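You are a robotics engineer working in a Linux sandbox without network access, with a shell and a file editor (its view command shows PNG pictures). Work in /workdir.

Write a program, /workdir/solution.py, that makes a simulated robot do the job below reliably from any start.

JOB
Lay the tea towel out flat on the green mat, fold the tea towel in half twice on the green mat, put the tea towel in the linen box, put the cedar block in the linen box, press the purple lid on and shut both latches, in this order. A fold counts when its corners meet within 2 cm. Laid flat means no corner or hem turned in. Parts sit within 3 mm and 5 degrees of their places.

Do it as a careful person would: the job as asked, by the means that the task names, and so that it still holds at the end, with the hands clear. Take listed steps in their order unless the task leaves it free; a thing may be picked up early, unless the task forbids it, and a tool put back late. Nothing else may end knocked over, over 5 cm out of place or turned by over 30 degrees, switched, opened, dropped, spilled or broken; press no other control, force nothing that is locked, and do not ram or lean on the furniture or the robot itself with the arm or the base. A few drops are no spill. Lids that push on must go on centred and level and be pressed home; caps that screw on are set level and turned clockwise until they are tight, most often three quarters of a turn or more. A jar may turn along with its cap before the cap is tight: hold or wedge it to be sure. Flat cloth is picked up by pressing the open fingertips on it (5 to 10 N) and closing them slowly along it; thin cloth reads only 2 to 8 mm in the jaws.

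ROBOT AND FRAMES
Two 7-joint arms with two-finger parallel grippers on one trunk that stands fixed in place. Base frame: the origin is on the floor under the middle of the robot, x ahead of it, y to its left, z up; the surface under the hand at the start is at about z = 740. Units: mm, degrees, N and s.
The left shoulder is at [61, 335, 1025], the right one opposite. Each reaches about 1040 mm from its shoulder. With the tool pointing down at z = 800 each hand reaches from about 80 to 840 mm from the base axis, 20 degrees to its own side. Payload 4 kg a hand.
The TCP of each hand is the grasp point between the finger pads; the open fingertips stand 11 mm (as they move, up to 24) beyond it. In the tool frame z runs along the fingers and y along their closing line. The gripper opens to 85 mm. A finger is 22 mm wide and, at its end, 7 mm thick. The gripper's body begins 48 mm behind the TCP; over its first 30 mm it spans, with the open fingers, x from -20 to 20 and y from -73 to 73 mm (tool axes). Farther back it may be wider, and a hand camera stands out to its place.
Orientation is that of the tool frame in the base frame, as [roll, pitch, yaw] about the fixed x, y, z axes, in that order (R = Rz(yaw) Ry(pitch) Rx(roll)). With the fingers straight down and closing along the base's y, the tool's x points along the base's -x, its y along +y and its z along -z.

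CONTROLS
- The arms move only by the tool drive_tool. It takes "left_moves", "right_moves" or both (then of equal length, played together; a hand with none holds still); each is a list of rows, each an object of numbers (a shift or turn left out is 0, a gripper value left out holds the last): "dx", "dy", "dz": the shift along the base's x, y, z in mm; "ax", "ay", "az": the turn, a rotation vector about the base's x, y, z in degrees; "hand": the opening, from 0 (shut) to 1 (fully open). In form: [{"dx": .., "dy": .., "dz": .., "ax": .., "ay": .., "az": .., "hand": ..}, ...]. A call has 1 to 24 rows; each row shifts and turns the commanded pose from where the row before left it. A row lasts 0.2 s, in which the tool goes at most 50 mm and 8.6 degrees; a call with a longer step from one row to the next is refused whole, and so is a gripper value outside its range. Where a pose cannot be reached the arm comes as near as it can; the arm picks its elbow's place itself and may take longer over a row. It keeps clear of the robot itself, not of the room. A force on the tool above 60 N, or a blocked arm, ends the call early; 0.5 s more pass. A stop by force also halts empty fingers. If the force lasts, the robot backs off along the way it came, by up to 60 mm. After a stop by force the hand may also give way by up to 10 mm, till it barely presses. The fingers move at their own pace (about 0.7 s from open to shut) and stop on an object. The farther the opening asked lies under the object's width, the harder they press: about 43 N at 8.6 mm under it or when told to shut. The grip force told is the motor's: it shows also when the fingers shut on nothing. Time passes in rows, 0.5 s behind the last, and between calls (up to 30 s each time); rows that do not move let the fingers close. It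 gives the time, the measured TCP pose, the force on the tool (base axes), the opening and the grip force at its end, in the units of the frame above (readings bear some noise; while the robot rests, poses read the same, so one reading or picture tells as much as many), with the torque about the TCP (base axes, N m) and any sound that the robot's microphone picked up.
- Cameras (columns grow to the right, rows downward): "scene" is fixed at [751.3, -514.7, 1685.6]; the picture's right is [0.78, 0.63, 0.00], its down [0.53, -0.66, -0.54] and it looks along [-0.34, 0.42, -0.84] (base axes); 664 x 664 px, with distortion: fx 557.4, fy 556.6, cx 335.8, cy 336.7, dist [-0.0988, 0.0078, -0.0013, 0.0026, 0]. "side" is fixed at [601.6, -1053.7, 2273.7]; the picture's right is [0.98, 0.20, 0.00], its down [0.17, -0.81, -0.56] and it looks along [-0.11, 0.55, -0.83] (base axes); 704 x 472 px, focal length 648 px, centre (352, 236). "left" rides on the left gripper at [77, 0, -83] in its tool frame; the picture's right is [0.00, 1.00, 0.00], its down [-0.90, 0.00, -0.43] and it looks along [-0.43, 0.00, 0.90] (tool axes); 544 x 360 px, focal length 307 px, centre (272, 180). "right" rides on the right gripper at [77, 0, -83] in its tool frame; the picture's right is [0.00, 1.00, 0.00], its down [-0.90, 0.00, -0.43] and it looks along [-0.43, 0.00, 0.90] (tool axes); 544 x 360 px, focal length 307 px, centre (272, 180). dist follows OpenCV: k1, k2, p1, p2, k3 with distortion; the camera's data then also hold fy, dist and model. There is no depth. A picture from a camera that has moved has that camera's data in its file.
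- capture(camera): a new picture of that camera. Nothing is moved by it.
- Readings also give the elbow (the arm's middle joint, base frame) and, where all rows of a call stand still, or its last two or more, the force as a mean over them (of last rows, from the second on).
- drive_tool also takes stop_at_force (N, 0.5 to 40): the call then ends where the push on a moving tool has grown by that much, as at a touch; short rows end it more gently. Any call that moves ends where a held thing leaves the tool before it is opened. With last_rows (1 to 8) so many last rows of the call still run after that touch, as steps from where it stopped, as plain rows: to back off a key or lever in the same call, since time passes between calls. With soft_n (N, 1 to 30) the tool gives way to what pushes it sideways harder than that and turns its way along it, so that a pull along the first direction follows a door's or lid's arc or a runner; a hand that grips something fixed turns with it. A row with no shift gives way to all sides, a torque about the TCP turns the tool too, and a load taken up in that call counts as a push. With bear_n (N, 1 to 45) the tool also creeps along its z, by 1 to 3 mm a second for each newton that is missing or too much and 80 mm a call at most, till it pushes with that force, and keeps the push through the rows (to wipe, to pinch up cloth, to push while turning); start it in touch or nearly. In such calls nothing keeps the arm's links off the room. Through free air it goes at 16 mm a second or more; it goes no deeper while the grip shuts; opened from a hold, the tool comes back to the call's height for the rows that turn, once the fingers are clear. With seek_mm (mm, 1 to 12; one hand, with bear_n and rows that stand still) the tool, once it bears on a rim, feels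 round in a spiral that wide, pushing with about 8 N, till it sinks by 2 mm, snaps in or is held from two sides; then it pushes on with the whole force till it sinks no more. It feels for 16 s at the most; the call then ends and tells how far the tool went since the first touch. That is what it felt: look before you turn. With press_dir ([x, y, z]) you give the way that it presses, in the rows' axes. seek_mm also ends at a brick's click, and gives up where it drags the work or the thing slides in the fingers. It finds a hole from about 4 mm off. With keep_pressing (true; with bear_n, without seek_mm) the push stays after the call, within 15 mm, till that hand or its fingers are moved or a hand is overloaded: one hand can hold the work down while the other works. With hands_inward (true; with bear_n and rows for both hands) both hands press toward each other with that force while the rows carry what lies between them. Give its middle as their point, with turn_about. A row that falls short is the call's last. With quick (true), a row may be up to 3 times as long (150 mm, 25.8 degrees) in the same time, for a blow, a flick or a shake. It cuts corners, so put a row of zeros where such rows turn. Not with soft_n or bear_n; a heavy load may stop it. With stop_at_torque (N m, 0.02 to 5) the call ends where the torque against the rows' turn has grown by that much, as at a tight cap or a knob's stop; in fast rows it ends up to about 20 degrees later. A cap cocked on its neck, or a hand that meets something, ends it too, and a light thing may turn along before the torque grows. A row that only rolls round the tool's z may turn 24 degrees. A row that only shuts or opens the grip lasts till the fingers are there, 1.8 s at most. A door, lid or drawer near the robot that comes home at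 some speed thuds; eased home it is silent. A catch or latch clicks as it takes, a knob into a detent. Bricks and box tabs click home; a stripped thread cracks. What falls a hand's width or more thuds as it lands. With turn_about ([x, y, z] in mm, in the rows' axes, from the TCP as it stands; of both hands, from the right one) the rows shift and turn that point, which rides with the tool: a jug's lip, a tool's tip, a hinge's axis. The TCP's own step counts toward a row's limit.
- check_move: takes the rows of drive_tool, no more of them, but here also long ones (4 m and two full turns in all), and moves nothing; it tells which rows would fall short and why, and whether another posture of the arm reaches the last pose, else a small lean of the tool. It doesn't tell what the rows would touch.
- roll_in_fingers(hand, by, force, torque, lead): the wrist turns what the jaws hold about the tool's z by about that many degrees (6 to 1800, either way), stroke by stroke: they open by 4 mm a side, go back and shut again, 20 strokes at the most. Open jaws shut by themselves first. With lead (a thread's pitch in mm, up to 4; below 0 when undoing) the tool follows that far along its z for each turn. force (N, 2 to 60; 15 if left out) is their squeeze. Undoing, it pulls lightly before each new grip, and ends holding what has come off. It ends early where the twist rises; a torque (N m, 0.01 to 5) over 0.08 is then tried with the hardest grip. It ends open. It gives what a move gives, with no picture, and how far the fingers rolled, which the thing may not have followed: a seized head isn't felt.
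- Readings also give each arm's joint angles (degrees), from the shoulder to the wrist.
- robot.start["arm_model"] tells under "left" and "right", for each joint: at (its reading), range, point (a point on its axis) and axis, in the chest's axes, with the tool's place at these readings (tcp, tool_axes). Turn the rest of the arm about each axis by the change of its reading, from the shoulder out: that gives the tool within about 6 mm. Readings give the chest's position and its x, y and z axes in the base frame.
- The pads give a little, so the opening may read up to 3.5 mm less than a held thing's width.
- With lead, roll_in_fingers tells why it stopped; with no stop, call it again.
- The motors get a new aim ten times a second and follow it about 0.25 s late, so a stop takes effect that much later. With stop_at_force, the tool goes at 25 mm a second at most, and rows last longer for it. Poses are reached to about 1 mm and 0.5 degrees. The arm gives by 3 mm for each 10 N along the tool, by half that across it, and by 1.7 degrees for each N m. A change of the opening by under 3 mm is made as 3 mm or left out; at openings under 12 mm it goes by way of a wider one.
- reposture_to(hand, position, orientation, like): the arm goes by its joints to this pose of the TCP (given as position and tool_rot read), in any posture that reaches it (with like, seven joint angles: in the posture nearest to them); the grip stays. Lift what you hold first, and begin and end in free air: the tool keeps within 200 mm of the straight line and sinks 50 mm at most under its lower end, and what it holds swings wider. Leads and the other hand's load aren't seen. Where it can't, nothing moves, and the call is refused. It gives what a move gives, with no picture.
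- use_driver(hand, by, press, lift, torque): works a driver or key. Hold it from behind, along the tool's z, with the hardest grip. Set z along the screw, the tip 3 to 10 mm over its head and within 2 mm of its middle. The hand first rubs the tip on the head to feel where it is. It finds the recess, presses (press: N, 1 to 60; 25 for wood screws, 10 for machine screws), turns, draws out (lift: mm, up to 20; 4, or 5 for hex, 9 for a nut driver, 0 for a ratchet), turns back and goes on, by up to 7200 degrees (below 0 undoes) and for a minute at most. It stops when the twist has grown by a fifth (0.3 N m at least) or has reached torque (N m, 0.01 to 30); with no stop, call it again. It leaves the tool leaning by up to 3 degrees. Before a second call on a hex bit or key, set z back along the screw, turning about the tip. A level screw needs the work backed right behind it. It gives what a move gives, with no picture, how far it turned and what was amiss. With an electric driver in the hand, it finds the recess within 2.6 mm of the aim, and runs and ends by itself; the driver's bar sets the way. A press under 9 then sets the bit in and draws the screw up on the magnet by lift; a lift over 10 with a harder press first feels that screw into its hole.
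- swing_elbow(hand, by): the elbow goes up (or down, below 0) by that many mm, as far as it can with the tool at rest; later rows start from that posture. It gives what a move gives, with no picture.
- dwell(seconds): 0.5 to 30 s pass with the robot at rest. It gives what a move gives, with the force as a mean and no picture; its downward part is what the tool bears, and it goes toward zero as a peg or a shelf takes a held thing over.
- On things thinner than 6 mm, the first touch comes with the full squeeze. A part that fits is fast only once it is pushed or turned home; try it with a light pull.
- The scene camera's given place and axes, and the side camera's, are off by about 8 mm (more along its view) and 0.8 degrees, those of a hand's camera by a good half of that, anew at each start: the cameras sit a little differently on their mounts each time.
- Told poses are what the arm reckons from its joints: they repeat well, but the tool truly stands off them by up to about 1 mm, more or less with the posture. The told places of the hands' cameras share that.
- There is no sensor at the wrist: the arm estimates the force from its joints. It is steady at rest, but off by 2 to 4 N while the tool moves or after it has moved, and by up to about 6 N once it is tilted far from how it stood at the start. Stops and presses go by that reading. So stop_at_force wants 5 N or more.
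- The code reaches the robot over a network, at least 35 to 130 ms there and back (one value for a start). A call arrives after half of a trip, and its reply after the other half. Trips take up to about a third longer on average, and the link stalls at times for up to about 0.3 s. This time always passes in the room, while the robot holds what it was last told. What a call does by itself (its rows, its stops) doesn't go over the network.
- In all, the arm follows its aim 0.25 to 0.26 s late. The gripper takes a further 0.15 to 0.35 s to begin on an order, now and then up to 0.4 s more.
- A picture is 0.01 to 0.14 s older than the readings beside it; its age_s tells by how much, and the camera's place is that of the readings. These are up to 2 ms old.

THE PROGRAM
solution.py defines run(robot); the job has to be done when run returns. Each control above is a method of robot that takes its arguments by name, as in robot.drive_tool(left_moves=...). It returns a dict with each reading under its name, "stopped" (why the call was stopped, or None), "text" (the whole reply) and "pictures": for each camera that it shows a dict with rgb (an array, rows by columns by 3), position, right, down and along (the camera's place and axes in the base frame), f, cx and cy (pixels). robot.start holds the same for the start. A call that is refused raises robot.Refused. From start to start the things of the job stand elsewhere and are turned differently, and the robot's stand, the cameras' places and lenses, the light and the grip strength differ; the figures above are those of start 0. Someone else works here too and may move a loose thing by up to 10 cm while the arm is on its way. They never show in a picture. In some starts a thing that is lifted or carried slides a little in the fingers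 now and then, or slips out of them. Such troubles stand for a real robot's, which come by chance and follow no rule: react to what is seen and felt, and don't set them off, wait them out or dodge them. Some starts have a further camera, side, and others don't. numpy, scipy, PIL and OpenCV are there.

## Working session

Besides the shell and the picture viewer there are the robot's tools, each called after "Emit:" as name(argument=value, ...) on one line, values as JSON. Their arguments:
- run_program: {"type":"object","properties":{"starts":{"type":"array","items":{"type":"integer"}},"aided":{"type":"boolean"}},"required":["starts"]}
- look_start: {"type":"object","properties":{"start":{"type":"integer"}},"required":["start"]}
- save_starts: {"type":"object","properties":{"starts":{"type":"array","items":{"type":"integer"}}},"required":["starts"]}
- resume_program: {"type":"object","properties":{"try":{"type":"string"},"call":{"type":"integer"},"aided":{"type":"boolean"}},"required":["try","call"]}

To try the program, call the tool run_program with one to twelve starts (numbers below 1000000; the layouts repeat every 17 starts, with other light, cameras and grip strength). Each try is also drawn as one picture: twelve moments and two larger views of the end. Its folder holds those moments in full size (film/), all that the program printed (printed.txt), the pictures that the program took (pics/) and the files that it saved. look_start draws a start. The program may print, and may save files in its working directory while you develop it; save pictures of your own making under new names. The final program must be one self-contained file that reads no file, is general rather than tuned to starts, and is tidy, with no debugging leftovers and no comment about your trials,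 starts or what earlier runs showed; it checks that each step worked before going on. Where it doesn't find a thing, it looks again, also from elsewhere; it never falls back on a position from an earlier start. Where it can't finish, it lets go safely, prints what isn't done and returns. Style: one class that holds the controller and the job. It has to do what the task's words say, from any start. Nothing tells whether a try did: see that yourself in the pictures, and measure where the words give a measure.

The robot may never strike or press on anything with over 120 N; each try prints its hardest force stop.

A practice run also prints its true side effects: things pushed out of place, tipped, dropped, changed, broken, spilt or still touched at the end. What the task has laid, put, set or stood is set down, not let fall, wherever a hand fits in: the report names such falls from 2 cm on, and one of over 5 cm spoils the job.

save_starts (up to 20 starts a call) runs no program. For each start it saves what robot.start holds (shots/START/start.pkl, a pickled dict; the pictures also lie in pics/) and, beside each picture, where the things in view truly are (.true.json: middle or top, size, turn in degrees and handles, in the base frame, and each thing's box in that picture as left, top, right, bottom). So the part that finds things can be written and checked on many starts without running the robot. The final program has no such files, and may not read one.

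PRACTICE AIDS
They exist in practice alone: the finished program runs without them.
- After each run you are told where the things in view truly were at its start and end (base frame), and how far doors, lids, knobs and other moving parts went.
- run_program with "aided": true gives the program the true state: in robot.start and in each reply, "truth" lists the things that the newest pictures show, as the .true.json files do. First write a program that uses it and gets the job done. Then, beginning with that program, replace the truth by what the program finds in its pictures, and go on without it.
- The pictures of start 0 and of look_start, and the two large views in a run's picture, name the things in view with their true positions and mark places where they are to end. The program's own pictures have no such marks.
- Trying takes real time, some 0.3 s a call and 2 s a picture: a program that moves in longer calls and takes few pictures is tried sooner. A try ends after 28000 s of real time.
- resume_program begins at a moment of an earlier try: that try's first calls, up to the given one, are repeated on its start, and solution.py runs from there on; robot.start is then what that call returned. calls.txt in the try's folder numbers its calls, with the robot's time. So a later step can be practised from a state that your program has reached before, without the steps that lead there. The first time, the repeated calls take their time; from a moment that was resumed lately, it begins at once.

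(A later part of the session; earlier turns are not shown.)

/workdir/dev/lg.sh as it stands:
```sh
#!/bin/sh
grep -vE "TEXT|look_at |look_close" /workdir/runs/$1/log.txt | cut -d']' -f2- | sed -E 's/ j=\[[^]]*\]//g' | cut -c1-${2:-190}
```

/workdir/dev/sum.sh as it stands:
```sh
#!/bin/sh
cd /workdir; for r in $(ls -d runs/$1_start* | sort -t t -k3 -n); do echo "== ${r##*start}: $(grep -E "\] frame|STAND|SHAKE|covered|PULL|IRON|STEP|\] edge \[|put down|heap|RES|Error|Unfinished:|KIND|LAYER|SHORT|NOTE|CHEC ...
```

Emit:
run_program(starts=[95,96,97,98,99,100,101,102,103,104,105,106], aided=true)

```text
start 95: the program ran to its end; ended at 666 s after 317 calls; force stops 0; side effects: none; picture: runs/070_start95/film.png
truly, at the start (base frame, mm): tea towel middle [670.0, -5.0, 764.0], its own corners [[673.0, 114.0, 741.0], [617.0, -29.0, 741.0], [665.0, -136.0, 741.0], [753.0, 62.0, 741.0]], 24% lying open; green mat top [390.0, -20.0, 743.0], turned -90.0 degrees; linen box top [425.0, -368.0, 744.0], turned -180.0 degrees; cedar block middle [642.0, 279.0, 749.0], turned 56.0 degrees; linen box lid middle [390.0, 338.0, 749.0], turned -180.0 degrees; linen box middle [425.0, -368.0, 775.0], turned -180.0 degrees; linen box left latch middle [589.0, -368.0, 784.0], turned to 118.0 degrees (shut 0.0, open 120.0); tennis ball middle [672.0, -289.0, 778.0], turned 64.0 degrees; linen box right latch middle [262.0, -368.0, 784.0], turned to 118.0 degrees (shut 0.0, open 120.0); ball dish middle [672.0, -289.0, 755.0], turned -116.0 degrees
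truly, at the end (base frame, mm): tea towel middle [493.0, -28.0, 747.0], its own corners [[403.0, -180.0, 745.0], [535.0, 128.0, 745.0], [383.0, 145.0, 746.0], [440.0, -241.0, 744.0]], 56% lying open; green mat top [390.0, -20.0, 743.0], turned -90.0 degrees; linen box top [430.0, -375.0, 744.0], turned -178.0 degrees; cedar block middle [642.0, 279.0, 749.0], turned 56.0 degrees; linen box lid middle [390.0, 338.0, 749.0], turned -180.0 degrees; linen box middle [430.0, -375.0, 775.0], turned -178.0 degrees; linen box right latch middle [267.0, -382.0, 784.0], turned to 120.0 degrees (shut 0.0, open 120.0); linen box left latch middle [593.0, -369.0, 784.0], turned to 120.0 degrees (shut 0.0, open 120.0); yellow t-shirt middle [725.0, -634.0, 776.0], its own corners (two of the hem, then the upper outer ends) [[656.0, -636.0, 745.0], [713.0, -634.0, 745.0], [753.0, -731.0, 745.0], [665.0, -556.0, 750.0]], the middle of its top edge [832.0, -649.0, 746.0], 21% lying open; wash basket middle [730.0, -645.0, 777.0], turned -90.0 degrees; tennis ball middle [672.0, -289.0, 778.0], turned 64.0 degrees
truly, parts that move: linen box left latch turns from 0 (shut) to 120 (open) degrees: 118 at the start, 118 to 120 on the way, 120 at the end; linen box right latch turns from 0 (shut) to 120 (open) degrees: 118 at the start, 118 to 120 on the way, 120 at the end

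start 96: the program ran to its end; ended at 661 s after 338 calls; force stops 0; side effects: none; picture: runs/070_start96/film.png
truly, at the start (base frame, mm): tea towel middle [798.0, 42.0, 761.0], its own corners [[824.0, 157.0, 742.0], [753.0, 31.0, 741.0], [829.0, -72.0, 741.0], [903.0, 104.0, 741.0]], 22% lying open; green mat top [490.0, 30.0, 743.0], turned -90.0 degrees; linen box top [525.0, -318.0, 744.0], turned -180.0 degrees; cedar block middle [710.0, 304.0, 749.0], turned -112.0 degrees; linen box lid middle [490.0, 388.0, 749.0], turned -180.0 degrees; linen box right latch middle [362.0, -318.0, 784.0], turned to 118.0 degrees (shut 0.0, open 120.0); linen box middle [525.0, -318.0, 775.0], turned -180.0 degrees; linen box left latch middle [689.0, -318.0, 784.0], turned to 118.0 degrees (shut 0.0, open 120.0)
truly, at the end (base frame, mm): tea towel middle [583.0, 37.0, 750.0], its own corners [[453.0, 151.0, 744.0], [617.0, -157.0, 757.0], [472.0, -75.0, 744.0], [616.0, 209.0, 749.0]], 51% lying open; green mat top [490.0, 30.0, 743.0], turned -90.0 degrees; linen box top [526.0, -320.0, 744.0], turned -179.0 degrees; cedar block middle [710.0, 304.0, 749.0], turned -112.0 degrees; linen box lid middle [490.0, 388.0, 749.0], turned -180.0 degrees; linen box right latch middle [362.0, -322.0, 784.0], turned to 118.1 degrees (shut 0.0, open 120.0); linen box middle [526.0, -320.0, 775.0], turned -179.0 degrees; linen box left latch middle [689.0, -318.0, 784.0], turned to 118.1 degrees (shut 0.0, open 120.0); yellow t-shirt middle [825.0, -584.0, 776.0], its own corners (two of the hem, then the upper outer ends) [[756.0, -586.0, 745.0], [813.0, -584.0, 745.0], [853.0, -681.0, 745.0], [764.0, -505.0, 750.0]], the middle of its top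 edge [932.0, -599.0, 746.0], 21% lying open
truly, parts that move: linen box right latch turns from 0 (shut) to 120 (open) degrees: 118 at the start, 118 to 118.1 on the way, 118.1 at the end; linen box left latch turns from 0 (shut) to 120 (open) degrees: 118 at the start, 118 to 118.1 on the way, 118.1 at the end

start 97: the program ran to its end; ended at 483 s after 264 calls; force stops 0; side effects: none; picture: runs/070_start97/film.png
truly, at the start (base frame, mm): tea towel middle [658.0, 52.0, 763.0], its own corners [[638.0, 179.0, 742.0], [605.0, 30.0, 741.0], [683.0, -66.0, 741.0], [743.0, 110.0, 741.0]], 24% lying open; green mat top [390.0, 30.0, 743.0], turned -90.0 degrees; linen box top [425.0, -318.0, 744.0], turned -180.0 degrees; cedar block middle [586.0, 323.0, 749.0], turned -42.0 degrees; linen box lid middle [390.0, 388.0, 749.0], turned -180.0 degrees; linen box left latch middle [589.0, -318.0, 784.0], turned to 118.0 degrees (shut 0.0, open 120.0); tennis ball middle [676.0, -207.0, 778.0], turned 59.0 degrees; linen box middle [425.0, -318.0, 775.0], turned -180.0 degrees; ball dish middle [676.0, -207.0, 755.0], turned -121.0 degrees; linen box right latch middle [262.0, -318.0, 784.0], turned to 118.0 degrees (shut 0.0, open 120.0)
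truly, at the end (base frame, mm): tea towel middle [433.0, -304.0, 748.0], its own corners [[527.0, -240.0, 745.0], [529.0, -248.0, 744.0], [527.0, -254.0, 750.0], [524.0, -236.0, 746.0]], 26% lying open; green mat top [390.0, 30.0, 743.0], turned -90.0 degrees; linen box top [425.0, -316.0, 744.0], turned 180.0 degrees; cedar block middle [424.0, -315.0, 756.0], turned -61.0 degrees; linen box lid middle [425.0, -316.0, 807.0], turned 180.0 degrees; pawn middle [395.0, 777.0, 760.0], turned -83.0 degrees; die middle [452.0, 777.0, 751.0], turned -85.0 degrees; dice shaker middle [515.0, 777.0, 760.0], turned -87.0 degrees; counter tub middle [452.0, 833.0, 757.0], turned -92.0 degrees; pawn middle [395.0, 833.0, 760.0], turned -97.0 degrees; linen box middle [425.0, -316.0, 775.0], turned 180.0 degrees; card pack middle [512.0, 865.0, 761.0], turned -94.0 degrees; yellow t-shirt middle [725.0, -584.0, 776.0], its own corners (two of the hem, then the upper outer ends) [[656.0, -586.0, 745.0], [713.0, -584.0, 745.0], [753.0, -681.0, 745.0], [664.0, -506.0, 750.0]], the middle of its top edge [832.0, -599.0, 746.0], 21% lying open; linen box left latch middle [571.0, -317.0, 806.0], turned to -0.0 degrees (shut 0.0, open 120.0); linen box right latch middle [280.0, -315.0, 806.0], turned to -0.0 degrees (shut 0.0, open 120.0); counter tub middle [452.0, 889.0, 757.0], turned -93.0 degrees
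truly, parts that move: linen box left latch turns from 0 (shut) to 120 (open) degrees: 118 at the start, -0 to 118.6 on the way, -0 at the end; linen box right latch turns from 0 (shut) to 120 (open) degrees: 118 at the start, -0 to 120 on the way, -0 at the end
The job is done.

start 98: the program ran to its end; ended at 657 s after 337 calls; force stops 0; side effects: none; picture: runs/070_start98/film.png
truly, at the start (base frame, mm): tea towel middle [646.0, -45.0, 760.0], its own corners [[657.0, 72.0, 742.0], [591.0, -55.0, 741.0], [674.0, -171.0, 741.0], [701.0, 29.0, 741.0]], 25% lying open; green mat top [390.0, -20.0, 743.0], turned -90.0 degrees; linen box top [425.0, -368.0, 744.0], turned -180.0 degrees; cedar block middle [726.0, 128.0, 749.0], turned -56.0 degrees; linen box lid middle [390.0, 338.0, 749.0], turned -180.0 degrees; pawn middle [395.0, 727.0, 760.0], turned -83.0 degrees; linen box middle [425.0, -368.0, 775.0], turned -180.0 degrees; die middle [452.0, 727.0, 751.0], turned -85.0 degrees; pawn middle [395.0, 783.0, 760.0], turned -97.0 degrees; dice shaker middle [515.0, 727.0, 760.0], turned -87.0 degrees; linen box right latch middle [262.0, -368.0, 784.0], turned to 118.0 degrees (shut 0.0, open 120.0); linen box left latch middle [589.0, -368.0, 784.0], turned to 118.0 degrees (shut 0.0, open 120.0); counter tub middle [452.0, 783.0, 757.0], turned -92.0 degrees; tennis ball middle [693.0, -222.0, 778.0], turned 79.0 degrees; counter tub middle [452.0, 839.0, 757.0], turned -93.0 degrees; card pack middle [512.0, 815.0, 761.0], turned -94.0 degrees
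truly, at the end (base frame, mm): tea towel middle [392.0, -10.0, 744.0], its own corners [[525.0, -207.0, 757.0], [516.0, 170.0, 770.0], [256.0, 187.0, 745.0], [257.0, -206.0, 744.0]], 99% lying open; green mat top [390.0, -20.0, 743.0], turned -90.0 degrees; linen box top [425.0, -368.0, 744.0], turned -180.0 degrees; cedar block middle [726.0, 128.0, 749.0], turned -56.0 degrees; linen box lid middle [390.0, 338.0, 749.0], turned -180.0 degrees; tennis ball middle [693.0, -222.0, 778.0], turned 79.0 degrees; ball dish middle [693.0, -222.0, 755.0], turned -101.0 degrees; linen box left latch middle [589.0, -368.0, 784.0], turned to 118.0 degrees (shut 0.0, open 120.0); linen box middle [425.0, -368.0, 775.0], turned -180.0 degrees; linen box right latch middle [262.0, -368.0, 784.0], turned to 118.0 degrees (shut 0.0, open 120.0)
truly, parts that move: linen box right latch turns from 0 (shut) to 120 (open) degrees: 118 at the start, 118 to 118 on the way, 118 at the end; linen box left latch turns from 0 (shut) to 120 (open) degrees: 118 at the start, 118 to 118 on the way, 118 at the end

start 99: the program ran to its end; ended at 622 s after 325 calls; force stops 0; side effects: none; picture: runs/070_start99/film.png
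truly, at the start (base frame, mm): tea towel middle [794.0, -31.0, 763.0], its own corners [[760.0, 87.0, 741.0], [748.0, -57.0, 742.0], [829.0, -145.0, 741.0], [855.0, 42.0, 741.0]], 21% lying open; green mat top [490.0, -20.0, 743.0], turned -90.0 degrees; linen box top [525.0, -368.0, 744.0], turned 180.0 degrees; cedar block middle [682.0, 319.0, 749.0], turned 175.0 degrees; linen box lid middle [490.0, 338.0, 749.0], turned 180.0 degrees; linen box right latch middle [362.0, -368.0, 784.0], turned to 118.0 degrees (shut 0.0, open 120.0); linen box middle [525.0, -368.0, 775.0], turned 180.0 degrees; linen box left latch middle [688.0, -368.0, 784.0], turned to 118.0 degrees (shut 0.0, open 120.0)
truly, at the end (base frame, mm): tea towel middle [532.0, -362.0, 748.0], its own corners [[625.0, -288.0, 744.0], [626.0, -303.0, 748.0], [627.0, -314.0, 744.0], [631.0, -321.0, 744.0]], 27% lying open; green mat top [490.0, -20.0, 743.0], turned -90.0 degrees; linen box top [526.0, -367.0, 744.0], turned 179.0 degrees; cedar block middle [525.0, -365.0, 757.0], turned 123.0 degrees; linen box lid middle [526.0, -367.0, 807.0], turned 179.0 degrees; pawn middle [495.0, 727.0, 760.0], turned -83.0 degrees; die middle [552.0, 727.0, 751.0], turned -85.0 degrees; linen box right latch middle [380.0, -365.0, 806.0], turned to -0.0 degrees (shut 0.0, open 120.0); pawn middle [495.0, 783.0, 760.0], turned -97.0 degrees; counter tub middle [552.0, 783.0, 757.0], turned -92.0 degrees; dice shaker middle [615.0, 727.0, 760.0], turned -87.0 degrees; linen box middle [526.0, -367.0, 775.0], turned 179.0 degrees; counter tub middle [552.0, 839.0, 757.0], turned -93.0 degrees; card pack middle [612.0, 815.0, 761.0], turned -94.0 degrees; linen box left latch middle [671.0, -369.0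, 806.0], turned to -0.0 degrees (shut 0.0, open 120.0); die middle [552.0, 895.0, 751.0], turned -84.0 degrees
truly, parts that move: linen box right latch turns from 0 (shut) to 120 (open) degrees: 118 at the start, -0 to 119.9 on the way, -0 at the end; linen box left latch turns from 0 (shut) to 120 (open) degrees: 118 at the start, -0 to 118.6 on the way, -0 at the end
The job is done.

start 100: the program ran to its end; ended at 742 s after 373 calls; force stops 0; side effects: none; picture: runs/070_start100/film.png
truly, at the start (base frame, mm): tea towel middle [728.0, -29.0, 763.0], its own corners [[778.0, 82.0, 741.0], [676.0, -26.0, 741.0], [721.0, -145.0, 741.0], [842.0, -6.0, 741.0]], 25% lying open; green mat top [390.0, -20.0, 743.0], turned -90.0 degrees; linen box top [425.0, -368.0, 744.0], turned -180.0 degrees; cedar block middle [693.0, 212.0, 749.0], turned -49.0 degrees; linen box lid middle [390.0, 338.0, 749.0], turned -180.0 degrees; linen box middle [425.0, -368.0, 775.0], turned -180.0 degrees; linen box left latch middle [589.0, -368.0, 784.0], turned to 118.0 degrees (shut 0.0, open 120.0); tennis ball middle [685.0, -281.0, 778.0], turned 82.0 degrees; linen box right latch middle [262.0, -368.0, 784.0], turned to 118.0 degrees (shut 0.0, open 120.0); ball dish middle [685.0, -281.0, 755.0], turned -98.0 degrees
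truly, at the end (base frame, mm): tea towel middle [307.0, -36.0, 749.0], its own corners [[244.0, 66.0, 744.0], [244.0, 53.0, 746.0], [247.0, 49.0, 744.0], [253.0, 57.0, 744.0]], 27% lying open; green mat top [390.0, -20.0, 743.0], turned -90.0 degrees; linen box top [425.0, -368.0, 744.0], turned -180.0 degrees; cedar block middle [693.0, 212.0, 749.0], turned -49.0 degrees; linen box lid middle [390.0, 338.0, 749.0], turned -180.0 degrees; linen box middle [425.0, -368.0, 775.0], turned -180.0 degrees; linen box left latch middle [589.0, -368.0, 784.0], turned to 118.0 degrees (shut 0.0, open 120.0); linen box right latch middle [262.0, -368.0, 784.0], turned to 118.0 degrees (shut 0.0, open 120.0); yellow t-shirt middle [725.0, -634.0, 776.0], its own corners (two of the hem, then the upper outer ends) [[656.0, -636.0, 745.0], [713.0, -634.0, 745.0], [753.0, -731.0, 745.0], [665.0, -556.0, 750.0]], the middle of its top edge [832.0, -649.0, 746.0], 21% lying open; wash basket middle [730.0, -645.0, 777.0], turned -90.0 degrees
truly, parts that move: linen box left latch turns from 0 (shut) to 120 (open) degrees: 118 at the start, 118 to 118 on the way, 118 at the end; linen box right latch turns from 0 (shut) to 120 (open) degrees: 118 at the start, 118 to 118 on the way, 118 at the end; games box right latch turns from 0 (shut) to 120 (open) degrees: 118 at the start, 118 to 118 on the way, 118 at the end

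start 101: the program ran to its end; ended at 658 s after 336 calls; force stops 0; side effects: none; picture: runs/070_start101/film.png
truly, at the start (base frame, mm): tea towel middle [701.0, 41.0, 760.0], its own corners [[709.0, 160.0, 741.0], [646.0, 36.0, 741.0], [686.0, -75.0, 741.0], [786.0, 116.0, 741.0]], 26% lying open; green mat top [440.0, 30.0, 743.0], turned -90.0 degrees; linen box top [475.0, -318.0, 744.0], turned 180.0 degrees; cedar block middle [792.0, 166.0, 749.0], turned -175.0 degrees; linen box lid middle [440.0, 388.0, 749.0], turned 180.0 degrees; linen box middle [475.0, -318.0, 775.0], turned 180.0 degrees; linen box left latch middle [638.0, -318.0, 784.0], turned to 118.0 degrees (shut 0.0, open 120.0); tennis ball middle [690.0, -233.0, 778.0], turned 100.0 degrees; linen box right latch middle [312.0, -318.0, 784.0], turned to 118.0 degrees (shut 0.0, open 120.0); ball dish middle [690.0, -233.0, 755.0], turned -80.0 degrees
truly, at the end (base frame, mm): tea towel middle [447.0, 15.0, 744.0], its own corners [[570.0, 219.0, 751.0], [574.0, -148.0, 744.0], [324.0, -193.0, 744.0], [310.0, 191.0, 753.0]], 100% lying open; green mat top [440.0, 30.0, 743.0], turned -90.0 degrees; linen box top [475.0, -318.0, 744.0], turned 180.0 degrees; cedar block middle [792.0, 166.0, 749.0], turned -175.0 degrees; linen box lid middle [440.0, 388.0, 749.0], turned 180.0 degrees; linen box middle [475.0, -318.0, 775.0], turned 180.0 degrees; linen box right latch middle [312.0, -318.0, 784.0], turned to 118.0 degrees (shut 0.0, open 120.0); linen box left latch middle [638.0, -318.0, 784.0], turned to 118.0 degrees (shut 0.0, open 120.0); yellow t-shirt middle [775.0, -584.0, 776.0], its own corners (two of the hem, then the upper outer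 ends) [[705.0, -586.0, 745.0], [763.0, -584.0, 745.0], [802.0, -681.0, 745.0], [714.0, -506.0, 750.0]], the middle of its top edge [881.0, -600.0, 746.0], 21% lying open; wash basket middle [780.0, -595.0, 777.0], turned -90.0 degrees
truly, parts that move: linen box left latch turns from 0 (shut) to 120 (open) degrees: 118 at the start, 118 to 118 on the way, 118 at the end; linen box right latch turns from 0 (shut) to 120 (open) degrees: 118 at the start, 118 to 118 on the way, 118 at the end

start 102: the program ran to its end; ended at 517 s after 268 calls; force stops 0; side effects: none; picture: runs/070_start102/film.png
truly, at the start (base frame, mm): tea towel middle [700.0, -63.0, 762.0], its own corners [[757.0, 39.0, 742.0], [650.0, -61.0, 741.0], [682.0, -189.0, 742.0], [801.0, -45.0, 741.0]], 24% lying open; green mat top [390.0, -20.0, 743.0], turned -90.0 degrees; linen box top [425.0, -368.0, 744.0], turned 180.0 degrees; cedar block middle [664.0, 218.0, 749.0], turned -156.0 degrees; linen box lid middle [390.0, 338.0, 749.0], turned 180.0 degrees; linen box left latch middle [588.0, -368.0, 784.0], turned to 118.0 degrees (shut 0.0, open 120.0); linen box middle [425.0, -368.0, 775.0], turned 180.0 degrees; tennis ball middle [656.0, -239.0, 778.0], turned 125.0 degrees; ball dish middle [656.0, -239.0, 755.0], turned -55.0 degrees; linen box right latch middle [262.0, -368.0, 784.0], turned to 118.0 degrees (shut 0.0, open 120.0)
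truly, at the end (base frame, mm): tea towel middle [429.0, -371.0, 748.0], its own corners [[505.0, -306.0, 758.0], [522.0, -314.0, 746.0], [516.0, -312.0, 753.0], [515.0, -304.0, 754.0]], 27% lying open; green mat top [390.0, -20.0, 743.0], turned -90.0 degrees; linen box top [423.0, -367.0, 744.0], turned 178.0 degrees; cedar block middle [420.0, -367.0, 756.0], turned 114.0 degrees; linen box lid middle [423.0, -367.0, 807.0], turned 178.0 degrees; pawn middle [395.0, 727.0, 760.0], turned -83.0 degrees; die middle [452.0, 727.0, 751.0], turned -85.0 degrees; dice shaker middle [515.0, 727.0, 760.0], turned -87.0 degrees; counter tub middle [452.0, 783.0, 757.0], turned -92.0 degrees; pawn middle [395.0, 783.0, 760.0], turned -97.0 degrees; linen box middle [423.0, -367.0, 775.0], turned 178.0 degrees; card pack middle [512.0, 815.0, 761.0], turned -94.0 degrees; linen box left latch middle [568.0, -371.0, 806.0], turned to -0.0 degrees (shut 0.0, open 120.0); counter tub middle [452.0, 839.0, 757.0], turned -93.0 degrees; linen box right latch middle [278.0, -362.0, 806.0], turned to -0.0 degrees (shut 0.0, open 120.0); yellow t-shirt middle [725.0, -634.0, 776.0], its own corners (two of the hem, then the upper outer ends) [[655.0, -636.0, 745.0], [713.0, -634.0, 745.0], [752.0, -731.0, 745.0], [664.0, -556.0, 750.0]], the middle of its top edge [831.0, -650.0, 746.0], 21% lying open
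truly, parts that move: linen box left latch turns from 0 (shut) to 120 (open) degrees: 118 at the start, -0 to 118.6 on the way, -0 at the end; linen box right latch turns from 0 (shut) to 120 (open) degrees: 118 at the start, -0 to 120 on the way, -0 at the end
The job is done.

start 103: the program ran to its end; ended at 472 s after 255 calls; force stops 0; side effects: none; picture: runs/070_start103/film.png
truly, at the start (base frame, mm): tea towel middle [680.0, -32.0, 763.0], its own corners [[689.0, 81.0, 742.0], [627.0, -49.0, 741.0], [682.0, -138.0, 741.0], [767.0, 14.0, 742.0]], 20% lying open; green mat top [440.0, 30.0, 743.0], turned -90.0 degrees; linen box top [475.0, -318.0, 744.0], turned -180.0 degrees; cedar block middle [641.0, 254.0, 749.0], turned -107.0 degrees; linen box lid middle [440.0, 388.0, 749.0], turned -180.0 degrees; linen box right latch middle [312.0, -318.0, 784.0], turned to 118.0 degrees (shut 0.0, open 120.0); linen box middle [475.0, -318.0, 775.0], turned -180.0 degrees; linen box left latch middle [639.0, -318.0, 784.0], turned to 118.0 degrees (shut 0.0, open 120.0); tennis ball middle [700.0, -206.0, 778.0], turned 95.0 degrees
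truly, at the end (base frame, mm): tea towel middle [481.0, -316.0, 747.0], its own corners [[571.0, -252.0, 745.0], [573.0, -257.0, 744.0], [571.0, -255.0, 750.0], [571.0, -247.0, 748.0]], 26% lying open; green mat top [440.0, 30.0, 743.0], turned -90.0 degrees; linen box top [477.0, -315.0, 744.0], turned 180.0 degrees; cedar block middle [479.0, -315.0, 757.0], turned 123.0 degrees; linen box lid middle [477.0, -315.0, 807.0], turned -180.0 degrees; pawn middle [445.0, 777.0, 760.0], turned -83.0 degrees; die middle [502.0, 777.0, 751.0], turned -85.0 degrees; dice shaker middle [565.0, 777.0, 760.0], turned -87.0 degrees; pawn middle [445.0, 833.0, 760.0], turned -97.0 degrees; counter tub middle [502.0, 833.0, 757.0], turned -92.0 degrees; linen box right latch middle [332.0, -315.0, 806.0], turned to -0.0 degrees (shut 0.0, open 120.0); linen box middle [477.0, -315.0, 775.0], turned 180.0 degrees; card pack middle [562.0, 865.0, 761.0], turned -94.0 degrees; counter tub middle [502.0, 889.0, 757.0], turned -93.0 degrees; linen box left latch middle [622.0, -316.0, 806.0], turned to -0.0 degrees (shut 0.0, open 120.0); yellow t-shirt middle [775.0, -584.0, 776.0], its own corners (two of the hem, then the upper outer ends) [[706.0, -586.0, 745.0], [763.0, -584.0, 745.0], [803.0, -681.0, 745.0], [714.0, -505.0, 750.0]], the middle of its top edge [882.0, -599.0, 746.0], 21% lying open
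truly, parts that move: linen box right latch turns from 0 (shut) to 120 (open) degrees: 118 at the start, -0 to 119.5 on the way, -0 at the end; linen box left latch turns from 0 (shut) to 120 (open) degrees: 118 at the start, -0 to 118.6 on the way, -0 at the end
The job is done.

start 104: the program ran to its end; ended at 732 s after 404 calls; force stops 1, the hardest at 60 N; side effects: none; picture: runs/070_start104/film.png
truly, at the start (base frame, mm): tea towel middle [727.0, -22.0, 760.0], its own corners [[772.0, 92.0, 742.0], [671.0, -14.0, 742.0], [683.0, -144.0, 741.0], [844.0, 28.0, 741.0]], 24% lying open; green mat top [440.0, 30.0, 743.0], turned -90.0 degrees; linen box top [475.0, -318.0, 744.0], turned 180.0 degrees; cedar block middle [697.0, 237.0, 749.0], turned -26.0 degrees; linen box lid middle [440.0, 388.0, 749.0], turned 180.0 degrees; linen box middle [475.0, -318.0, 775.0], turned 180.0 degrees; linen box right latch middle [312.0, -318.0, 784.0], turned to 118.0 degrees (shut 0.0, open 120.0); linen box left latch middle [638.0, -318.0, 784.0], turned to 118.0 degrees (shut 0.0, open 120.0); tennis ball middle [699.0, -259.0, 778.0], turned 104.0 degrees; ball dish middle [699.0, -259.0, 755.0], turned -76.0 degrees
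truly, at the end (base frame, mm): tea towel middle [482.0, 34.0, 745.0], its own corners [[360.0, 233.0, 749.0], [356.0, -163.0, 744.0], [559.0, -157.0, 745.0], [565.0, 200.0, 755.0]], 85% lying open; green mat top [440.0, 30.0, 743.0], turned -90.0 degrees; linen box top [475.0, -318.0, 744.0], turned 180.0 degrees; cedar block middle [697.0, 237.0, 749.0], turned -26.0 degrees; linen box lid middle [440.0, 388.0, 749.0], turned 180.0 degrees; linen box middle [475.0, -318.0, 775.0], turned 180.0 degrees; linen box right latch middle [312.0, -318.0, 784.0], turned to 118.0 degrees (shut 0.0, open 120.0); linen box left latch middle [638.0, -318.0, 784.0], turned to 118.0 degrees (shut 0.0, open 120.0); yellow t-shirt middle [775.0, -584.0, 776.0], its own corners (two of the hem, then the upper outer ends) [[705.0, -586.0, 745.0], [763.0, -584.0, 745.0], [802.0, -681.0, 745.0], [714.0, -506.0, 750.0]], the middle of its top edge [881.0, -600.0, 746.0], 21% lying open; wash basket middle [780.0, -595.0, 777.0], turned -90.0 degrees
truly, parts that move: linen box right latch turns from 0 (shut) to 120 (open) degrees: 118 at the start, 118 to 118 on the way, 118 at the end; linen box left latch turns from 0 (shut) to 120 (open) degrees: 118 at the start, 118 to 118 on the way, 118 at the end

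start 105: the program ran to its end; ended at 681 s after 362 calls; force stops 0; side effects: none; picture: runs/070_start105/film.png
truly, at the start (base frame, mm): tea towel middle [712.0, -70.0, 765.0], its own corners [[715.0, 52.0, 742.0], [656.0, -86.0, 742.0], [730.0, -184.0, 741.0], [749.0, 6.0, 741.0]], 21% lying open; green mat top [390.0, -20.0, 743.0], turned -90.0 degrees; linen box top [425.0, -368.0, 744.0], turned -180.0 degrees; cedar block middle [678.0, 266.0, 749.0], turned -152.0 degrees; linen box lid middle [390.0, 338.0, 749.0], turned -180.0 degrees; linen box middle [425.0, -368.0, 775.0], turned -180.0 degrees; linen box right latch middle [262.0, -368.0, 784.0], turned to 118.0 degrees (shut 0.0, open 120.0); linen box left latch middle [589.0, -368.0, 784.0], turned to 118.0 degrees (shut 0.0, open 120.0); tennis ball middle [688.0, -258.0, 778.0], turned 61.0 degrees
truly, at the end (base frame, mm): tea towel middle [318.0, -37.0, 749.0], its own corners [[250.0, 45.0, 751.0], [256.0, 31.0, 744.0], [257.0, 51.0, 760.0], [250.0, 46.0, 754.0]], 25% lying open; green mat top [390.0, -20.0, 743.0], turned -90.0 degrees; linen box top [425.0, -368.0, 744.0], turned -180.0 degrees; cedar block middle [678.0, 266.0, 749.0], turned -152.0 degrees; linen box lid middle [390.0, 338.0, 749.0], turned -180.0 degrees; linen box middle [425.0, -368.0, 775.0], turned -180.0 degrees; linen box left latch middle [589.0, -368.0, 784.0], turned to 118.0 degrees (shut 0.0, open 120.0); linen box right latch middle [262.0, -368.0, 784.0], turned to 118.0 degrees (shut 0.0, open 120.0); yellow t-shirt middle [725.0, -634.0, 776.0], its own corners (two of the hem, then the upper outer ends) [[656.0, -636.0, 745.0], [713.0, -634.0, 745.0], [753.0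, -731.0, 745.0], [665.0, -556.0, 750.0]], the middle of its top edge [832.0, -649.0, 746.0], 21% lying open; wash basket middle [730.0, -645.0, 777.0], turned -90.0 degrees
truly, parts that move: linen box right latch turns from 0 (shut) to 120 (open) degrees: 118 at the start, 118 to 118 on the way, 118 at the end; linen box left latch turns from 0 (shut) to 120 (open) degrees: 118 at the start, 118 to 118 on the way, 118 at the end

start 106: the program ran to its end; ended at 650 s after 314 calls; force stops 0; side effects: none; picture: runs/070_start106/film.png
truly, at the start (base frame, mm): tea towel middle [728.0, 49.0, 762.0], its own corners [[764.0, 155.0, 741.0], [674.0, 38.0, 742.0], [698.0, -61.0, 741.0], [778.0, 97.0, 742.0]], 18% lying open; green mat top [390.0, 30.0, 743.0], turned -90.0 degrees; linen box top [425.0, -318.0, 744.0], turned -180.0 degrees; cedar block middle [720.0, 334.0, 749.0], turned -77.0 degrees; linen box lid middle [390.0, 388.0, 749.0], turned -180.0 degrees; linen box left latch middle [589.0, -318.0, 784.0], turned to 118.0 degrees (shut 0.0, open 120.0); linen box middle [425.0, -318.0, 775.0], turned -180.0 degrees; tennis ball middle [703.0, -185.0, 778.0], turned 106.0 degrees; ball dish middle [703.0, -185.0, 755.0], turned -74.0 degrees; linen box right latch middle [262.0, -318.0, 784.0], turned to 118.0 degrees (shut 0.0, open 120.0)
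truly, at the end (base frame, mm): tea towel middle [493.0, -19.0, 751.0], its own corners [[540.0, 205.0, 747.0], [494.0, -159.0, 751.0], [388.0, -142.0, 751.0], [408.0, 66.0, 746.0]], 38% lying open; green mat top [390.0, 30.0, 743.0], turned -90.0 degrees; linen box top [425.0, -318.0, 744.0], turned -180.0 degrees; cedar block middle [720.0, 334.0, 749.0], turned -77.0 degrees; linen box lid middle [390.0, 389.0, 749.0], turned -180.0 degrees; linen box middle [425.0, -318.0, 775.0], turned -180.0 degrees; yellow t-shirt middle [725.0, -584.0, 776.0], its own corners (two of the hem, then the upper outer ends) [[656.0, -586.0, 745.0], [713.0, -584.0, 745.0], [753.0, -681.0, 745.0], [664.0, -506.0, 750.0]], the middle of its top edge [832.0, -599.0, 746.0], 21% lying open; wash basket middle [730.0, -595.0, 777.0], turned -90.0 degrees; linen box left latch middle [589.0, -318.0, 784.0], turned to 118.0 degrees (shut 0.0, open 120.0); linen box right latch middle [262.0, -318.0, 784.0], turned to 118.0 degrees (shut 0.0, open 120.0)
truly, parts that move: linen box left latch turns from 0 (shut) to 120 (open) degrees: 118 at the start, 118 to 118 on the way, 118 at the end; linen box right latch turns from 0 (shut) to 120 (open) degrees: 118 at the start, 118 to 118 on the way, 118 at the end
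```

```bash
cd /workdir; sh dev/sum.sh 070 1300
```

```text
== 95: 23 find th|38 heap|d8 l66 s90|K3|d9 l4 s101|I|d5 l4 s101|sr0|sl4|206 FLAT|247 F1 True|RES1 [4,13]|250 CHECK [283,201] 98|cl118|cr0|281 F2 True|RES2 [1,14,19,27,27]|285 CHECK [206,156] 91|285 CHECK [206,156] 91|285 SHAKE [302,-36]|317 put down ['left']|495 put down ['left']|510 SHAKE [436,24]|544 put down ['left']|    if s.now['time_s'] > s.limit: raise TimeoutError|TimeoutError|
== 96: 16 find th|20 heap|d25 l55 s87|K3|d1 l-0 s102|sr2|sl6|170 FLAT|207 F1 True|RES1 [6,12]|211 CHECK [283,203] 97|cl0|cr0|246 F2 True|RES2 [5,69,32,69,71]|250 CHECK [206,140] 90|250 CHECK [206,140] 90|250 SHAKE [396,-30]|282 put down ['left']|d20 l49 s71|K3|d4 l43 s88|512 put down ['right']|    if s.now['time_s'] > s.limit: raise TimeoutError|TimeoutError|
== 97: 19 find th|24 heap|d5 l92 s77|K3|d1 l6 s102|sr5|sl3|182 FLAT|212 F1 True|RES1 [2,6]|215 CHECK [285,204] 97|cl0|cr8|243 F2 True|RES2 [3,18,12,19,19]|247 CHECK [204,145] 96|cl4|cr417|289 IN True|295 CHECK stripes 3222 3222 [142,42]|RES3 [7,18,6,10,18]|295 lay the|325 put the|SHORT right|412 press t|SHORT left|480 shut bo|RES5 [8,18,5,8,18]|
== 98: 38 find th|43 heap|d11 l59 s80|K3|d3 l11 s100|P|d3 l7 s101|sr4|sl1|210 FLAT|246 F1 True|RES1 [6,7]|250 CHECK [285,202] 97|cl167|cr0|LAYER LEFT [4,5]|cl228|cr0|LAYER LEFT [4,5]|cl102|cr0|306 F2 True|RES2 [25,6,27,15,31]|310 CHECK [216,144] 90|310 CHECK [216,144] 90|310 SHAKE [301,-36]|334 put down ['left']|d14 l60 s84|K3|d14 l46 s84|K3|d4 l14 s101|I|d4 l12 s101|P|d3 l9 s102|sr4|K3|d13 l16 s96|I|d6 l10 s101|K3|d9 l5 s100|I|d1 l5 s102|sr5|sl16|    if s.now['time_s'] > s.limit: raise TimeoutError|TimeoutError|
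== 99: 24 find th|29 heap|d12 l67 s76|K3|d9 l1 s101|I|d9 l1 s103|K3|d3 l9 s100|I|d3 l9 s100|P|d2 l8 s100|sr3|sl2|283 FLAT|320 F1 True|RES1 [4,13]|324 CHECK [283,202] 98|cl1945|cr226|LAYER LEFT [2,2]|cl2|cr0|371 F2 True|RES2 [12,9,31,13,31]|375 CHECK [205,151] 95|SHORT right|cl21|cr192|417 IN True|424 CHECK stripes 3395 3335 [146,41]|RES3 [16,7,34,14,34]|424 lay the|455 put the|SHORT right|544 press t|SHORT left|618 shut bo|RES5 [15,8,33,11,33]|
== 100: 24 find th|28 heap|128 put down ['left']|198 put down ['left']|d22 l61 s87|K3|NOTE stopped in row 4 (right hand):|LAYER LEFT [2,0]|NOTE stopped in row 3 (right hand):|LAYER LEFT [2,0]|NOTE stopped in row 3 (right hand):|LAYER LEFT [2,0]|475 put down []|d16 l52 s82|d11 l62 s83|K3|d6 l10 s101|I|d6 l8 s101|sr2|sl2|672 FLAT|704 F1 True|RES1 [9,13]|707 CHECK [286,202] 98|cl0|cr0|736 F2 True|RES2 [13,10,12,5,17]|742 CHECK [207,146] 94|742 CHECK [207,146] 94|    if s.now['time_s'] > s.limit: raise TimeoutError|TimeoutError|
== 101: 25 find th|30 heap|d8 l60 s80|K3|d11 l-1 s102|I|I|d3 l13 s102|K3|d8 l-0 s103|I|I|d3 l-1 s102|sr3|K3|d7 l1 s103|I|I|d8 l3 s103|K3|d11 l-0 s102|I|d10 l-1 s104|K3|d9 l-2 s103|I|I|d9 l-4 s103|K3|d9 l4 s103|I|d15 l-1 s103|d12 l64 s80|K3|NOTE stopped in row 8 (left hand): |d10 l5 s103|    if s.now['time_s'] > s.limit: raise TimeoutError|TimeoutError|
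== 102: 26 find th|31 heap|d16 l60 s80|K3|d2 l5 s102|sr2|sl4|200 FLAT|234 F1 True|RES1 [4,12]|237 CHECK [286,204] 98|cl0|cr0|268 F2 True|RES2 [1,5,10,14,14]|273 CHECK [206,144] 97|cl3|cr370|316 IN True|322 CHECK stripes 3275 3275 [142,39]|RES3 [23,6,11,14,23]|322 lay the|355 put the|SHORT right|441 press t|SHORT left|512 shut bo|RES5 [22,8,11,9,22]|
== 103: 23 find th|27 heap|d8 l85 s76|K3|d4 l4 s102|sr3|sl5|162 FLAT|193 F1 True|RES1 [4,12]|196 CHECK [283,202] 98|cl0|cr11|231 F2 True|RES2 [2,11,6,15,15]|235 CHECK [203,144] 97|cl2|cr408|273 IN True|280 CHECK stripes 3190 3190 [139,40]|RES3 [5,8,5,5,10]|280 lay the|313 put the|SHORT right|398 press t|SHORT left|468 shut bo|RES5 [5,8,5,6,11]|
== 104: 29 find th|33 heap|d22 l48 s84|K3|NOTE stopped in row 5 (left hand): |d38 l29 s91|d10 l54 s82|K3|d2 l4 s103|sr5|K3|d10 l-0 s100|I|I|d9 l2 s100|K3|d3 l6 s100|sr4|K3|d6 l30 s97|I|d6 l31 s97|K3|d1 l-1 s103|sr6|sl1|526 FLAT|557 F1 True|RES1 [7,6]|560 CHECK [286,204] 98|cl744|cr0|LAYER LEFT [2,2]|cl195|cr0|LAYER LEFT [3,2]|cl241|cr0|LAYER LEFT [3,2]|617 F2 False|617 put down []|RES1 [66,14]|623 CHECK [270,202] 94|NOTE stopped in row 2 (right hand):|d12 l42 s86|    if s.now['time_s'] > s.limit: raise TimeoutError|TimeoutError|
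== 105: 25 find th|29 heap|d9 l57 s80|K3|d7 l6 s100|sr5|sl3|176 FLAT|216 F1 True|RES1 [7,10]|220 CHECK [284,202] 98|cl0|cr0|252 F2 True|RES2 [5,16,8,13,16]|256 CHECK [209,144] 94|256 CHECK [209,144] 94|256 SHAKE [314,-38]|280 put down ['left']|d14 l74 s91|K3|d3 l11 s100|I|d8 l11 s101|K3|d6 l17 s99|I|I|d4 l16 s100|K3|d2 l10 s101|P|d1 l5 s101|sr3|sl4|578 FLAT|610 F1 True|RES1 [6,19]|613 CHECK [283,202] 99|cl0|cr0|642 F2 True|RES2 [3,9,7,11,11]|645 CHECK [204,143] 97|cl0|cr515|LAYER LEFT [7,7]|673 IN False|673 put down []|RES0 [16,10,3,25,25]|    if s.now['time_s'] > s.limit: raise TimeoutError|TimeoutError|
== 106: 26 find th|30 heap|92 put down ['left']|197 put down ['right']|d9 l54 s81|K3|d9 l1 s101|P|d2 l3 s102|sr0|sl0|384 FLAT|417 F1 True|RES1 [6,5]|420 CHECK [287,204] 98|cl0|cr57|450 F2 True|RES2 [5,16,13,20,23]|454 CHECK [205,144] 97|cl8|cr509|LAYER LEFT [8,7]|483 IN False|483 put down []|RES0 [15,11,10,23,23]|490 SHAKE [323,-29]|523 put down ['left']|    if s.now['time_s'] > s.limit: raise TimeoutError|TimeoutError|
```

```bash
cd /workdir; for r in 069 070; do echo "== $r"; for d in $(ls -d runs/${r}_start* | sort -t t -k3 -n); do echo "${d##*start} $(grep -E "RES1|RES2|CHECK \[20|CHECK \[21" $d/log.txt | cut -d']' -f2- | sed 's/, /,/g; s/\.[0-9]//g' | uniq | tr '\n' '|' | cut -c1-200)"; done; done; sh dev/lg.sh 070_start96 230 | awk '/STEP F1/{f=1} f{print} /SHAKE/{exit}'
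```

```text
== 069
83  RES1 [3,9]| RES2 [3,13,6,17,17]| CHECK [204,144] 98|
84  RES1 [20,6]| RES2 [12,4,19,7,19]| CHECK [206,143] 96|
85  RES1 [4,5]| RES2 [15,7,15,7,15]| CHECK [207,146] 96|
86  RES1 [3,11]| RES2 [2,11,11,20,20]| CHECK [205,143] 96|
87  RES1 [5,3]| RES2 [5,1,11,16,16]| CHECK [207,144] 96|
88  RES1 [3,9]| RES2 [2,6,13,13,13]| CHECK [202,143] 98|
89  RES1 [4,8]| RES2 [4,9,9,20,20]| CHECK [207,147] 96|
90  RES1 [30,13]| RES1 [57,17]|
91  RES1 [5,15]| RES2 [2,10,6,13,14]| CHECK [210,146] 96|
92  RES1 [3,23]| RES2 [2,18,6,23,23]| CHECK [205,141] 95|
93  RES1 [2,5]| RES2 [2,2,9,12,12]| CHECK [205,144] 98|
94  RES1 [3,2]| RES2 [3,6,12,16,16]| CHECK [202,143] 98|
== 070
95  RES1 [4,13]| RES2 [1,14,19,27,27]| CHECK [206,156] 91|
96  RES1 [6,12]| RES2 [5,69,32,69,71]| CHECK [206,140] 90|
97  RES1 [2,6]| RES2 [3,18,12,19,19]| CHECK [204,145] 96|
98  RES1 [6,7]| RES2 [25,6,27,15,31]| CHECK [216,144] 90|
99  RES1 [4,13]| RES2 [12,9,31,13,31]| CHECK [205,151] 95|
100  RES1 [9,13]| RES2 [13,10,12,5,17]| CHECK [207,146] 94|
101 
102  RES1 [4,12]| RES2 [1,5,10,14,14]| CHECK [206,144] 97|
103  RES1 [4,12]| RES2 [2,11,6,15,15]| CHECK [203,144] 97|
104  RES1 [7,6]| RES1 [66,14]|
105  RES1 [7,10]| RES2 [5,16,8,13,16]| CHECK [209,144] 94| RES1 [6,19]| RES2 [3,9,7,11,11]| CHECK [204,143] 97|
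106  RES1 [6,5]| RES2 [5,16,13,20,23]| CHECK [205,144] 97|
 STEP F1 True
 cap 27 left look_at_mat [[353,71,750],[355,71,744],[632,67,744],[623,73,751]] 0.5 756.0
 RES1 [6.3, 12.9]
 CHECK [283.0, 203.0] 97.8
 side left [633.3, 62.8] [631.3, 62.8]
 side right [633.3, -89.2] [630.3, -88.7]
 pressed L [613,62,765,90,-2,0] z=765.2 F=[0.1,0.6,11.6] w=48.8 g=2 R [612,-89,765,-270,-2,0] z=765.2 F=[-1.5,-1.0,11.6] w=49.1 g=3 
 swept L [597,62,768,90,-5,0] z=768.5 F=[5.9,-0.6,8.8] w=12.4 g=23 R [595,-89,768,-270,-5,0] z=768.5 F=[6.4,0.3,9.3] w=7.1 g=6 
 cap 30 left layer_left [[355,70,751],[355,70,744],[564,64,785],[562,70,814]] 0.4 829.0
 covered left 0
 cap 31 right layer_left [[355,70,751],[355,70,744],[564,64,785],[562,70,814]] 0.4 829.0
 covered right 0
 cap 32 scene sprung [[355,69,750],[355,70,744],[455,50,751],[413,69,767]] 0.3 778.0
 STEP F2 True
 cap 33 left look_at_mat [[353,74,749],[356,73,744],[421,51,751],[354,49,769]] 0.2 772.0
 RES2 [5.9, 69.4, 32.0, 69.0, 71.8]
 CHECK [206.5, 140.0] 90.2
 CHECK [206.5, 140.0] 90.2
 SHAKE [396.8, -30.4]
```

```bash
cd /workdir; for s in 95 98 104; do echo "=== $s"; sh dev/lg.sh 070_start$s 200 | awk '/STEP F1/{f=1} f{print} /RES2|STEP F2 False/{exit}' | grep -v "^ CHECK\|RES1\|STEP F1"; done
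```

```text
=== 95
 cap 28 left look_at_mat [[252,60,748],[254,61,744],[530,60,748],[523,61,759]] 0.5 759.0
 side left [531.8, 50.4] [529.8, 50.4]
 side right [532.6, -100.1] [530.1, -98.2]
 pressed L [512,50,765,90,-2,0] z=765.4 F=[-1.8,5.5,10.8] w=49.3 g=3 R [512,-99,765,-270,-2,0] z=764.9 F=[-0.5,-3.6,10.9] w=48.7 g=2 
 swept L [496,49,769,91,-5,-1] z=769.0 F=[2.0,3.9,13.3] w=3.1 g=23 R [495,-97,768,-270,-5,1] z=768.2 F=[1.1,-3.4,10.6] w=12.9 g=20 
 cap 31 left layer_left [[256,60,746],[255,60,744],[453,60,798],[456,62,830]] 0.4 832.0
 covered left 118
 cap 32 right layer_left [[256,60,746],[255,60,744],[453,60,798],[456,62,830]] 0.4 832.0
 covered right 0
 cap 33 scene sprung [[256,60,745],[254,59,744],[319,57,756],[252,59,751]] 0.3 782.0
 STEP F2 True
 cap 34 left look_at_mat [[253,59,745],[254,59,744],[228,59,754],[236,68,746]] 0.3 769.0
 RES2 [1.4, 14.5, 19.3, 27.9, 27.9]
=== 98
 cap 27 left look_at_mat [[252,61,750],[254,60,744],[530,56,744],[524,60,746]] 0.5 756.0
 side left [530.2, 52.8] [527.7, 52.2]
 side right [531.4, -98.9] [530.9, -98.0]
 pressed L [509,52,765,91,-2,0] z=765.1 F=[-2.0,0.5,11.9] w=48.8 g=3 R [512,-98,765,-269,-2,0] z=764.8 F=[-5.1,1.0,11.7] w=48.4 g=2 
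 swept L [493,50,769,90,-5,-1] z=768.7 F=[2.5,0.0,10.3] w=7.3 g=24 R [496,-97,768,-270,-5,0] z=768.3 F=[2.0,0.8,9.8] w=5.9 g=30 
 cap 30 left layer_left [[255,58,750],[255,58,744],[451,56,798],[452,59,804]] 0.4 818.0
 covered left 167
 cap 31 right layer_left [[255,58,750],[255,58,744],[451,56,798],[452,59,804]] 0.4 819.0
 covered right 0
 LAYER LEFT [4.0, 5.5]
 cap 32 scene back [[255,59,750],[255,58,744],[512,52,745],[513,54,749]] 0.5 763.0
 pressed L [506,52,765,90,-2,0] z=765.4 F=[0.1,4.1,10.8] w=48.4 g=2 R [509,-98,765,-270,-2,0] z=765.0 F=[-3.6,0.1,10.4] w=48.4 g=2 
 swept L [489,50,769,91,-5,-1] z=768.9 F=[2.4,-1.0,8.3] w=4.4 g=38 R [493,-98,768,-270,-5,0] z=768.2 F=[1.8,-0.2,9.7] w=5.5 g=24 
 cap 33 left layer_left [[269,74,748],[255,58,744],[448,54,799],[449,55,803]] 0.4 819.0
 covered left 228
 cap 34 right layer_left [[269,74,748],[255,58,744],[448,54,799],[449,55,803]] 0.4 819.0
 covered right 0
 LAYER LEFT [4.0, 5.5]
 cap 35 scene back [[270,74,748],[255,58,744],[514,50,748],[513,55,752]] 0.5 763.0
 pressed L [512,52,765,90,-2,0] z=765.1 F=[-1.4,4.5,10.7] w=48.8 g=2 R [516,-98,765,-269,-2,0] z=764.9 F=[-4.1,-2.6,11.5] w=49.3 g=3 
 swept L [494,52,769,90,-5,0] z=768.8 F=[-0.2,6.1,12.2] w=4.4 g=39 R [498,-99,768,-269,-5,0] z=768.5 F=[-1.7,-2.4,13.5] w=3.5 g=8 
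 cap 36 left layer_left [[270,74,748],[255,58,744],[456,53,796],[457,58,801]] 0.4 825.0
 covered left 102
 cap 37 right layer_left [[270,74,748],[255,58,744],[456,53,796],[457,58,801]] 0.4 825.0
 covered right 0
 cap 38 scene sprung [[269,76,746],[255,58,744],[282,49,771],[268,50,772]] 0.3 774.0
 STEP F2 True
 cap 39 left look_at_mat [[272,77,745],[255,58,744],[249,60,758],[250,63,752]] 0.3 775.0
 RES2 [25.5, 6.8, 27.0, 15.4, 31.4]
=== 104
 cap 58 left look_at_mat [[577,71,751],[575,69,744],[299,69,747],[303,72,751]] 0.5 759.0
 side left [582.1, 60.1] [575.1, 60.1]
 side right [582.1, -92.9] [578.1, -89.4]
 pressed L [557,59,765,90,-2,0] z=765.3 F=[-2.1,3.5,11.5] w=48.8 g=1 R [560,-89,765,-270,-2,0] z=764.9 F=[-4.2,-4.4,11.4] w=49.1 g=4 
 swept L [538,57,769,90,-5,-1] z=768.8 F=[2.5,1.2,7.1] w=2.3 g=6 R [544,-88,768,-270,-5,1] z=768.5 F=[0.8,-2.7,10.8] w=2.3 g=31 
 cap 61 left layer_left [[503,68,829],[562,19,744],[301,63,747],[309,63,754]] 0.4 829.0
 covered left 744
 cap 62 right layer_left [[503,68,829],[562,19,744],[301,63,747],[309,63,754]] 0.4 829.0
 covered right 0
 LAYER LEFT [2.0, 2.3]
 cap 63 scene back [[575,62,752],[563,20,744],[302,61,747],[313,60,754]] 0.5 768.0
 pressed L [553,60,765,90,-2,0] z=764.8 F=[0.1,2.3,10.5] w=48.8 g=1 R [556,-89,765,-270,-2,0] z=765.0 F=[-4.4,-2.3,10.7] w=49.7 g=3 
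 swept L [536,59,768,90,-5,-1] z=767.9 F=[1.8,-1.0,9.8] w=3.2 g=6 R [541,-89,769,-270,-5,0] z=768.7 F=[2.0,-0.6,10.9] w=2.9 g=30 
 cap 64 left layer_left [[496,56,797],[550,-3,744],[302,61,747],[313,60,754]] 0.4 829.0
 covered left 195
 cap 65 right layer_left [[495,57,797],[550,-3,744],[302,61,747],[313,60,754]] 0.4 829.0
 covered right 0
 LAYER LEFT [3.2, 2.3]
 cap 66 scene back [[563,64,745],[551,-2,744],[302,61,747],[314,60,754]] 0.5 785.0
 pressed L [560,60,764,90,-2,0] z=764.4 F=[-2.9,3.4,11.8] w=50.1 g=4 R [562,-89,765,-270,-2,0] z=765.4 F=[-4.0,-0.3,12.4] w=48.8 g=3 
 swept L [544,60,768,90,-4,-1] z=768.0 F=[3.2,4.2,11.6] w=3.2 g=4 R [545,-90,769,-270,-5,0] z=769.0 F=[-0.7,-1.2,12.7] w=4.8 g=19 
 cap 67 left layer_left [[501,59,798],[552,-1,744],[302,61,746],[314,60,754]] 0.4 829.0
 covered left 241
 cap 68 right layer_left [[501,59,798],[552,-1,744],[302,61,746],[314,60,754]] 0.4 829.0
 covered right 0
 LAYER LEFT [3.2, 2.3]
 cap 69 scene back [[559,65,751],[552,-1,744],[302,61,746],[314,60,754]] 0.5 771.0
 STEP F2 False
```

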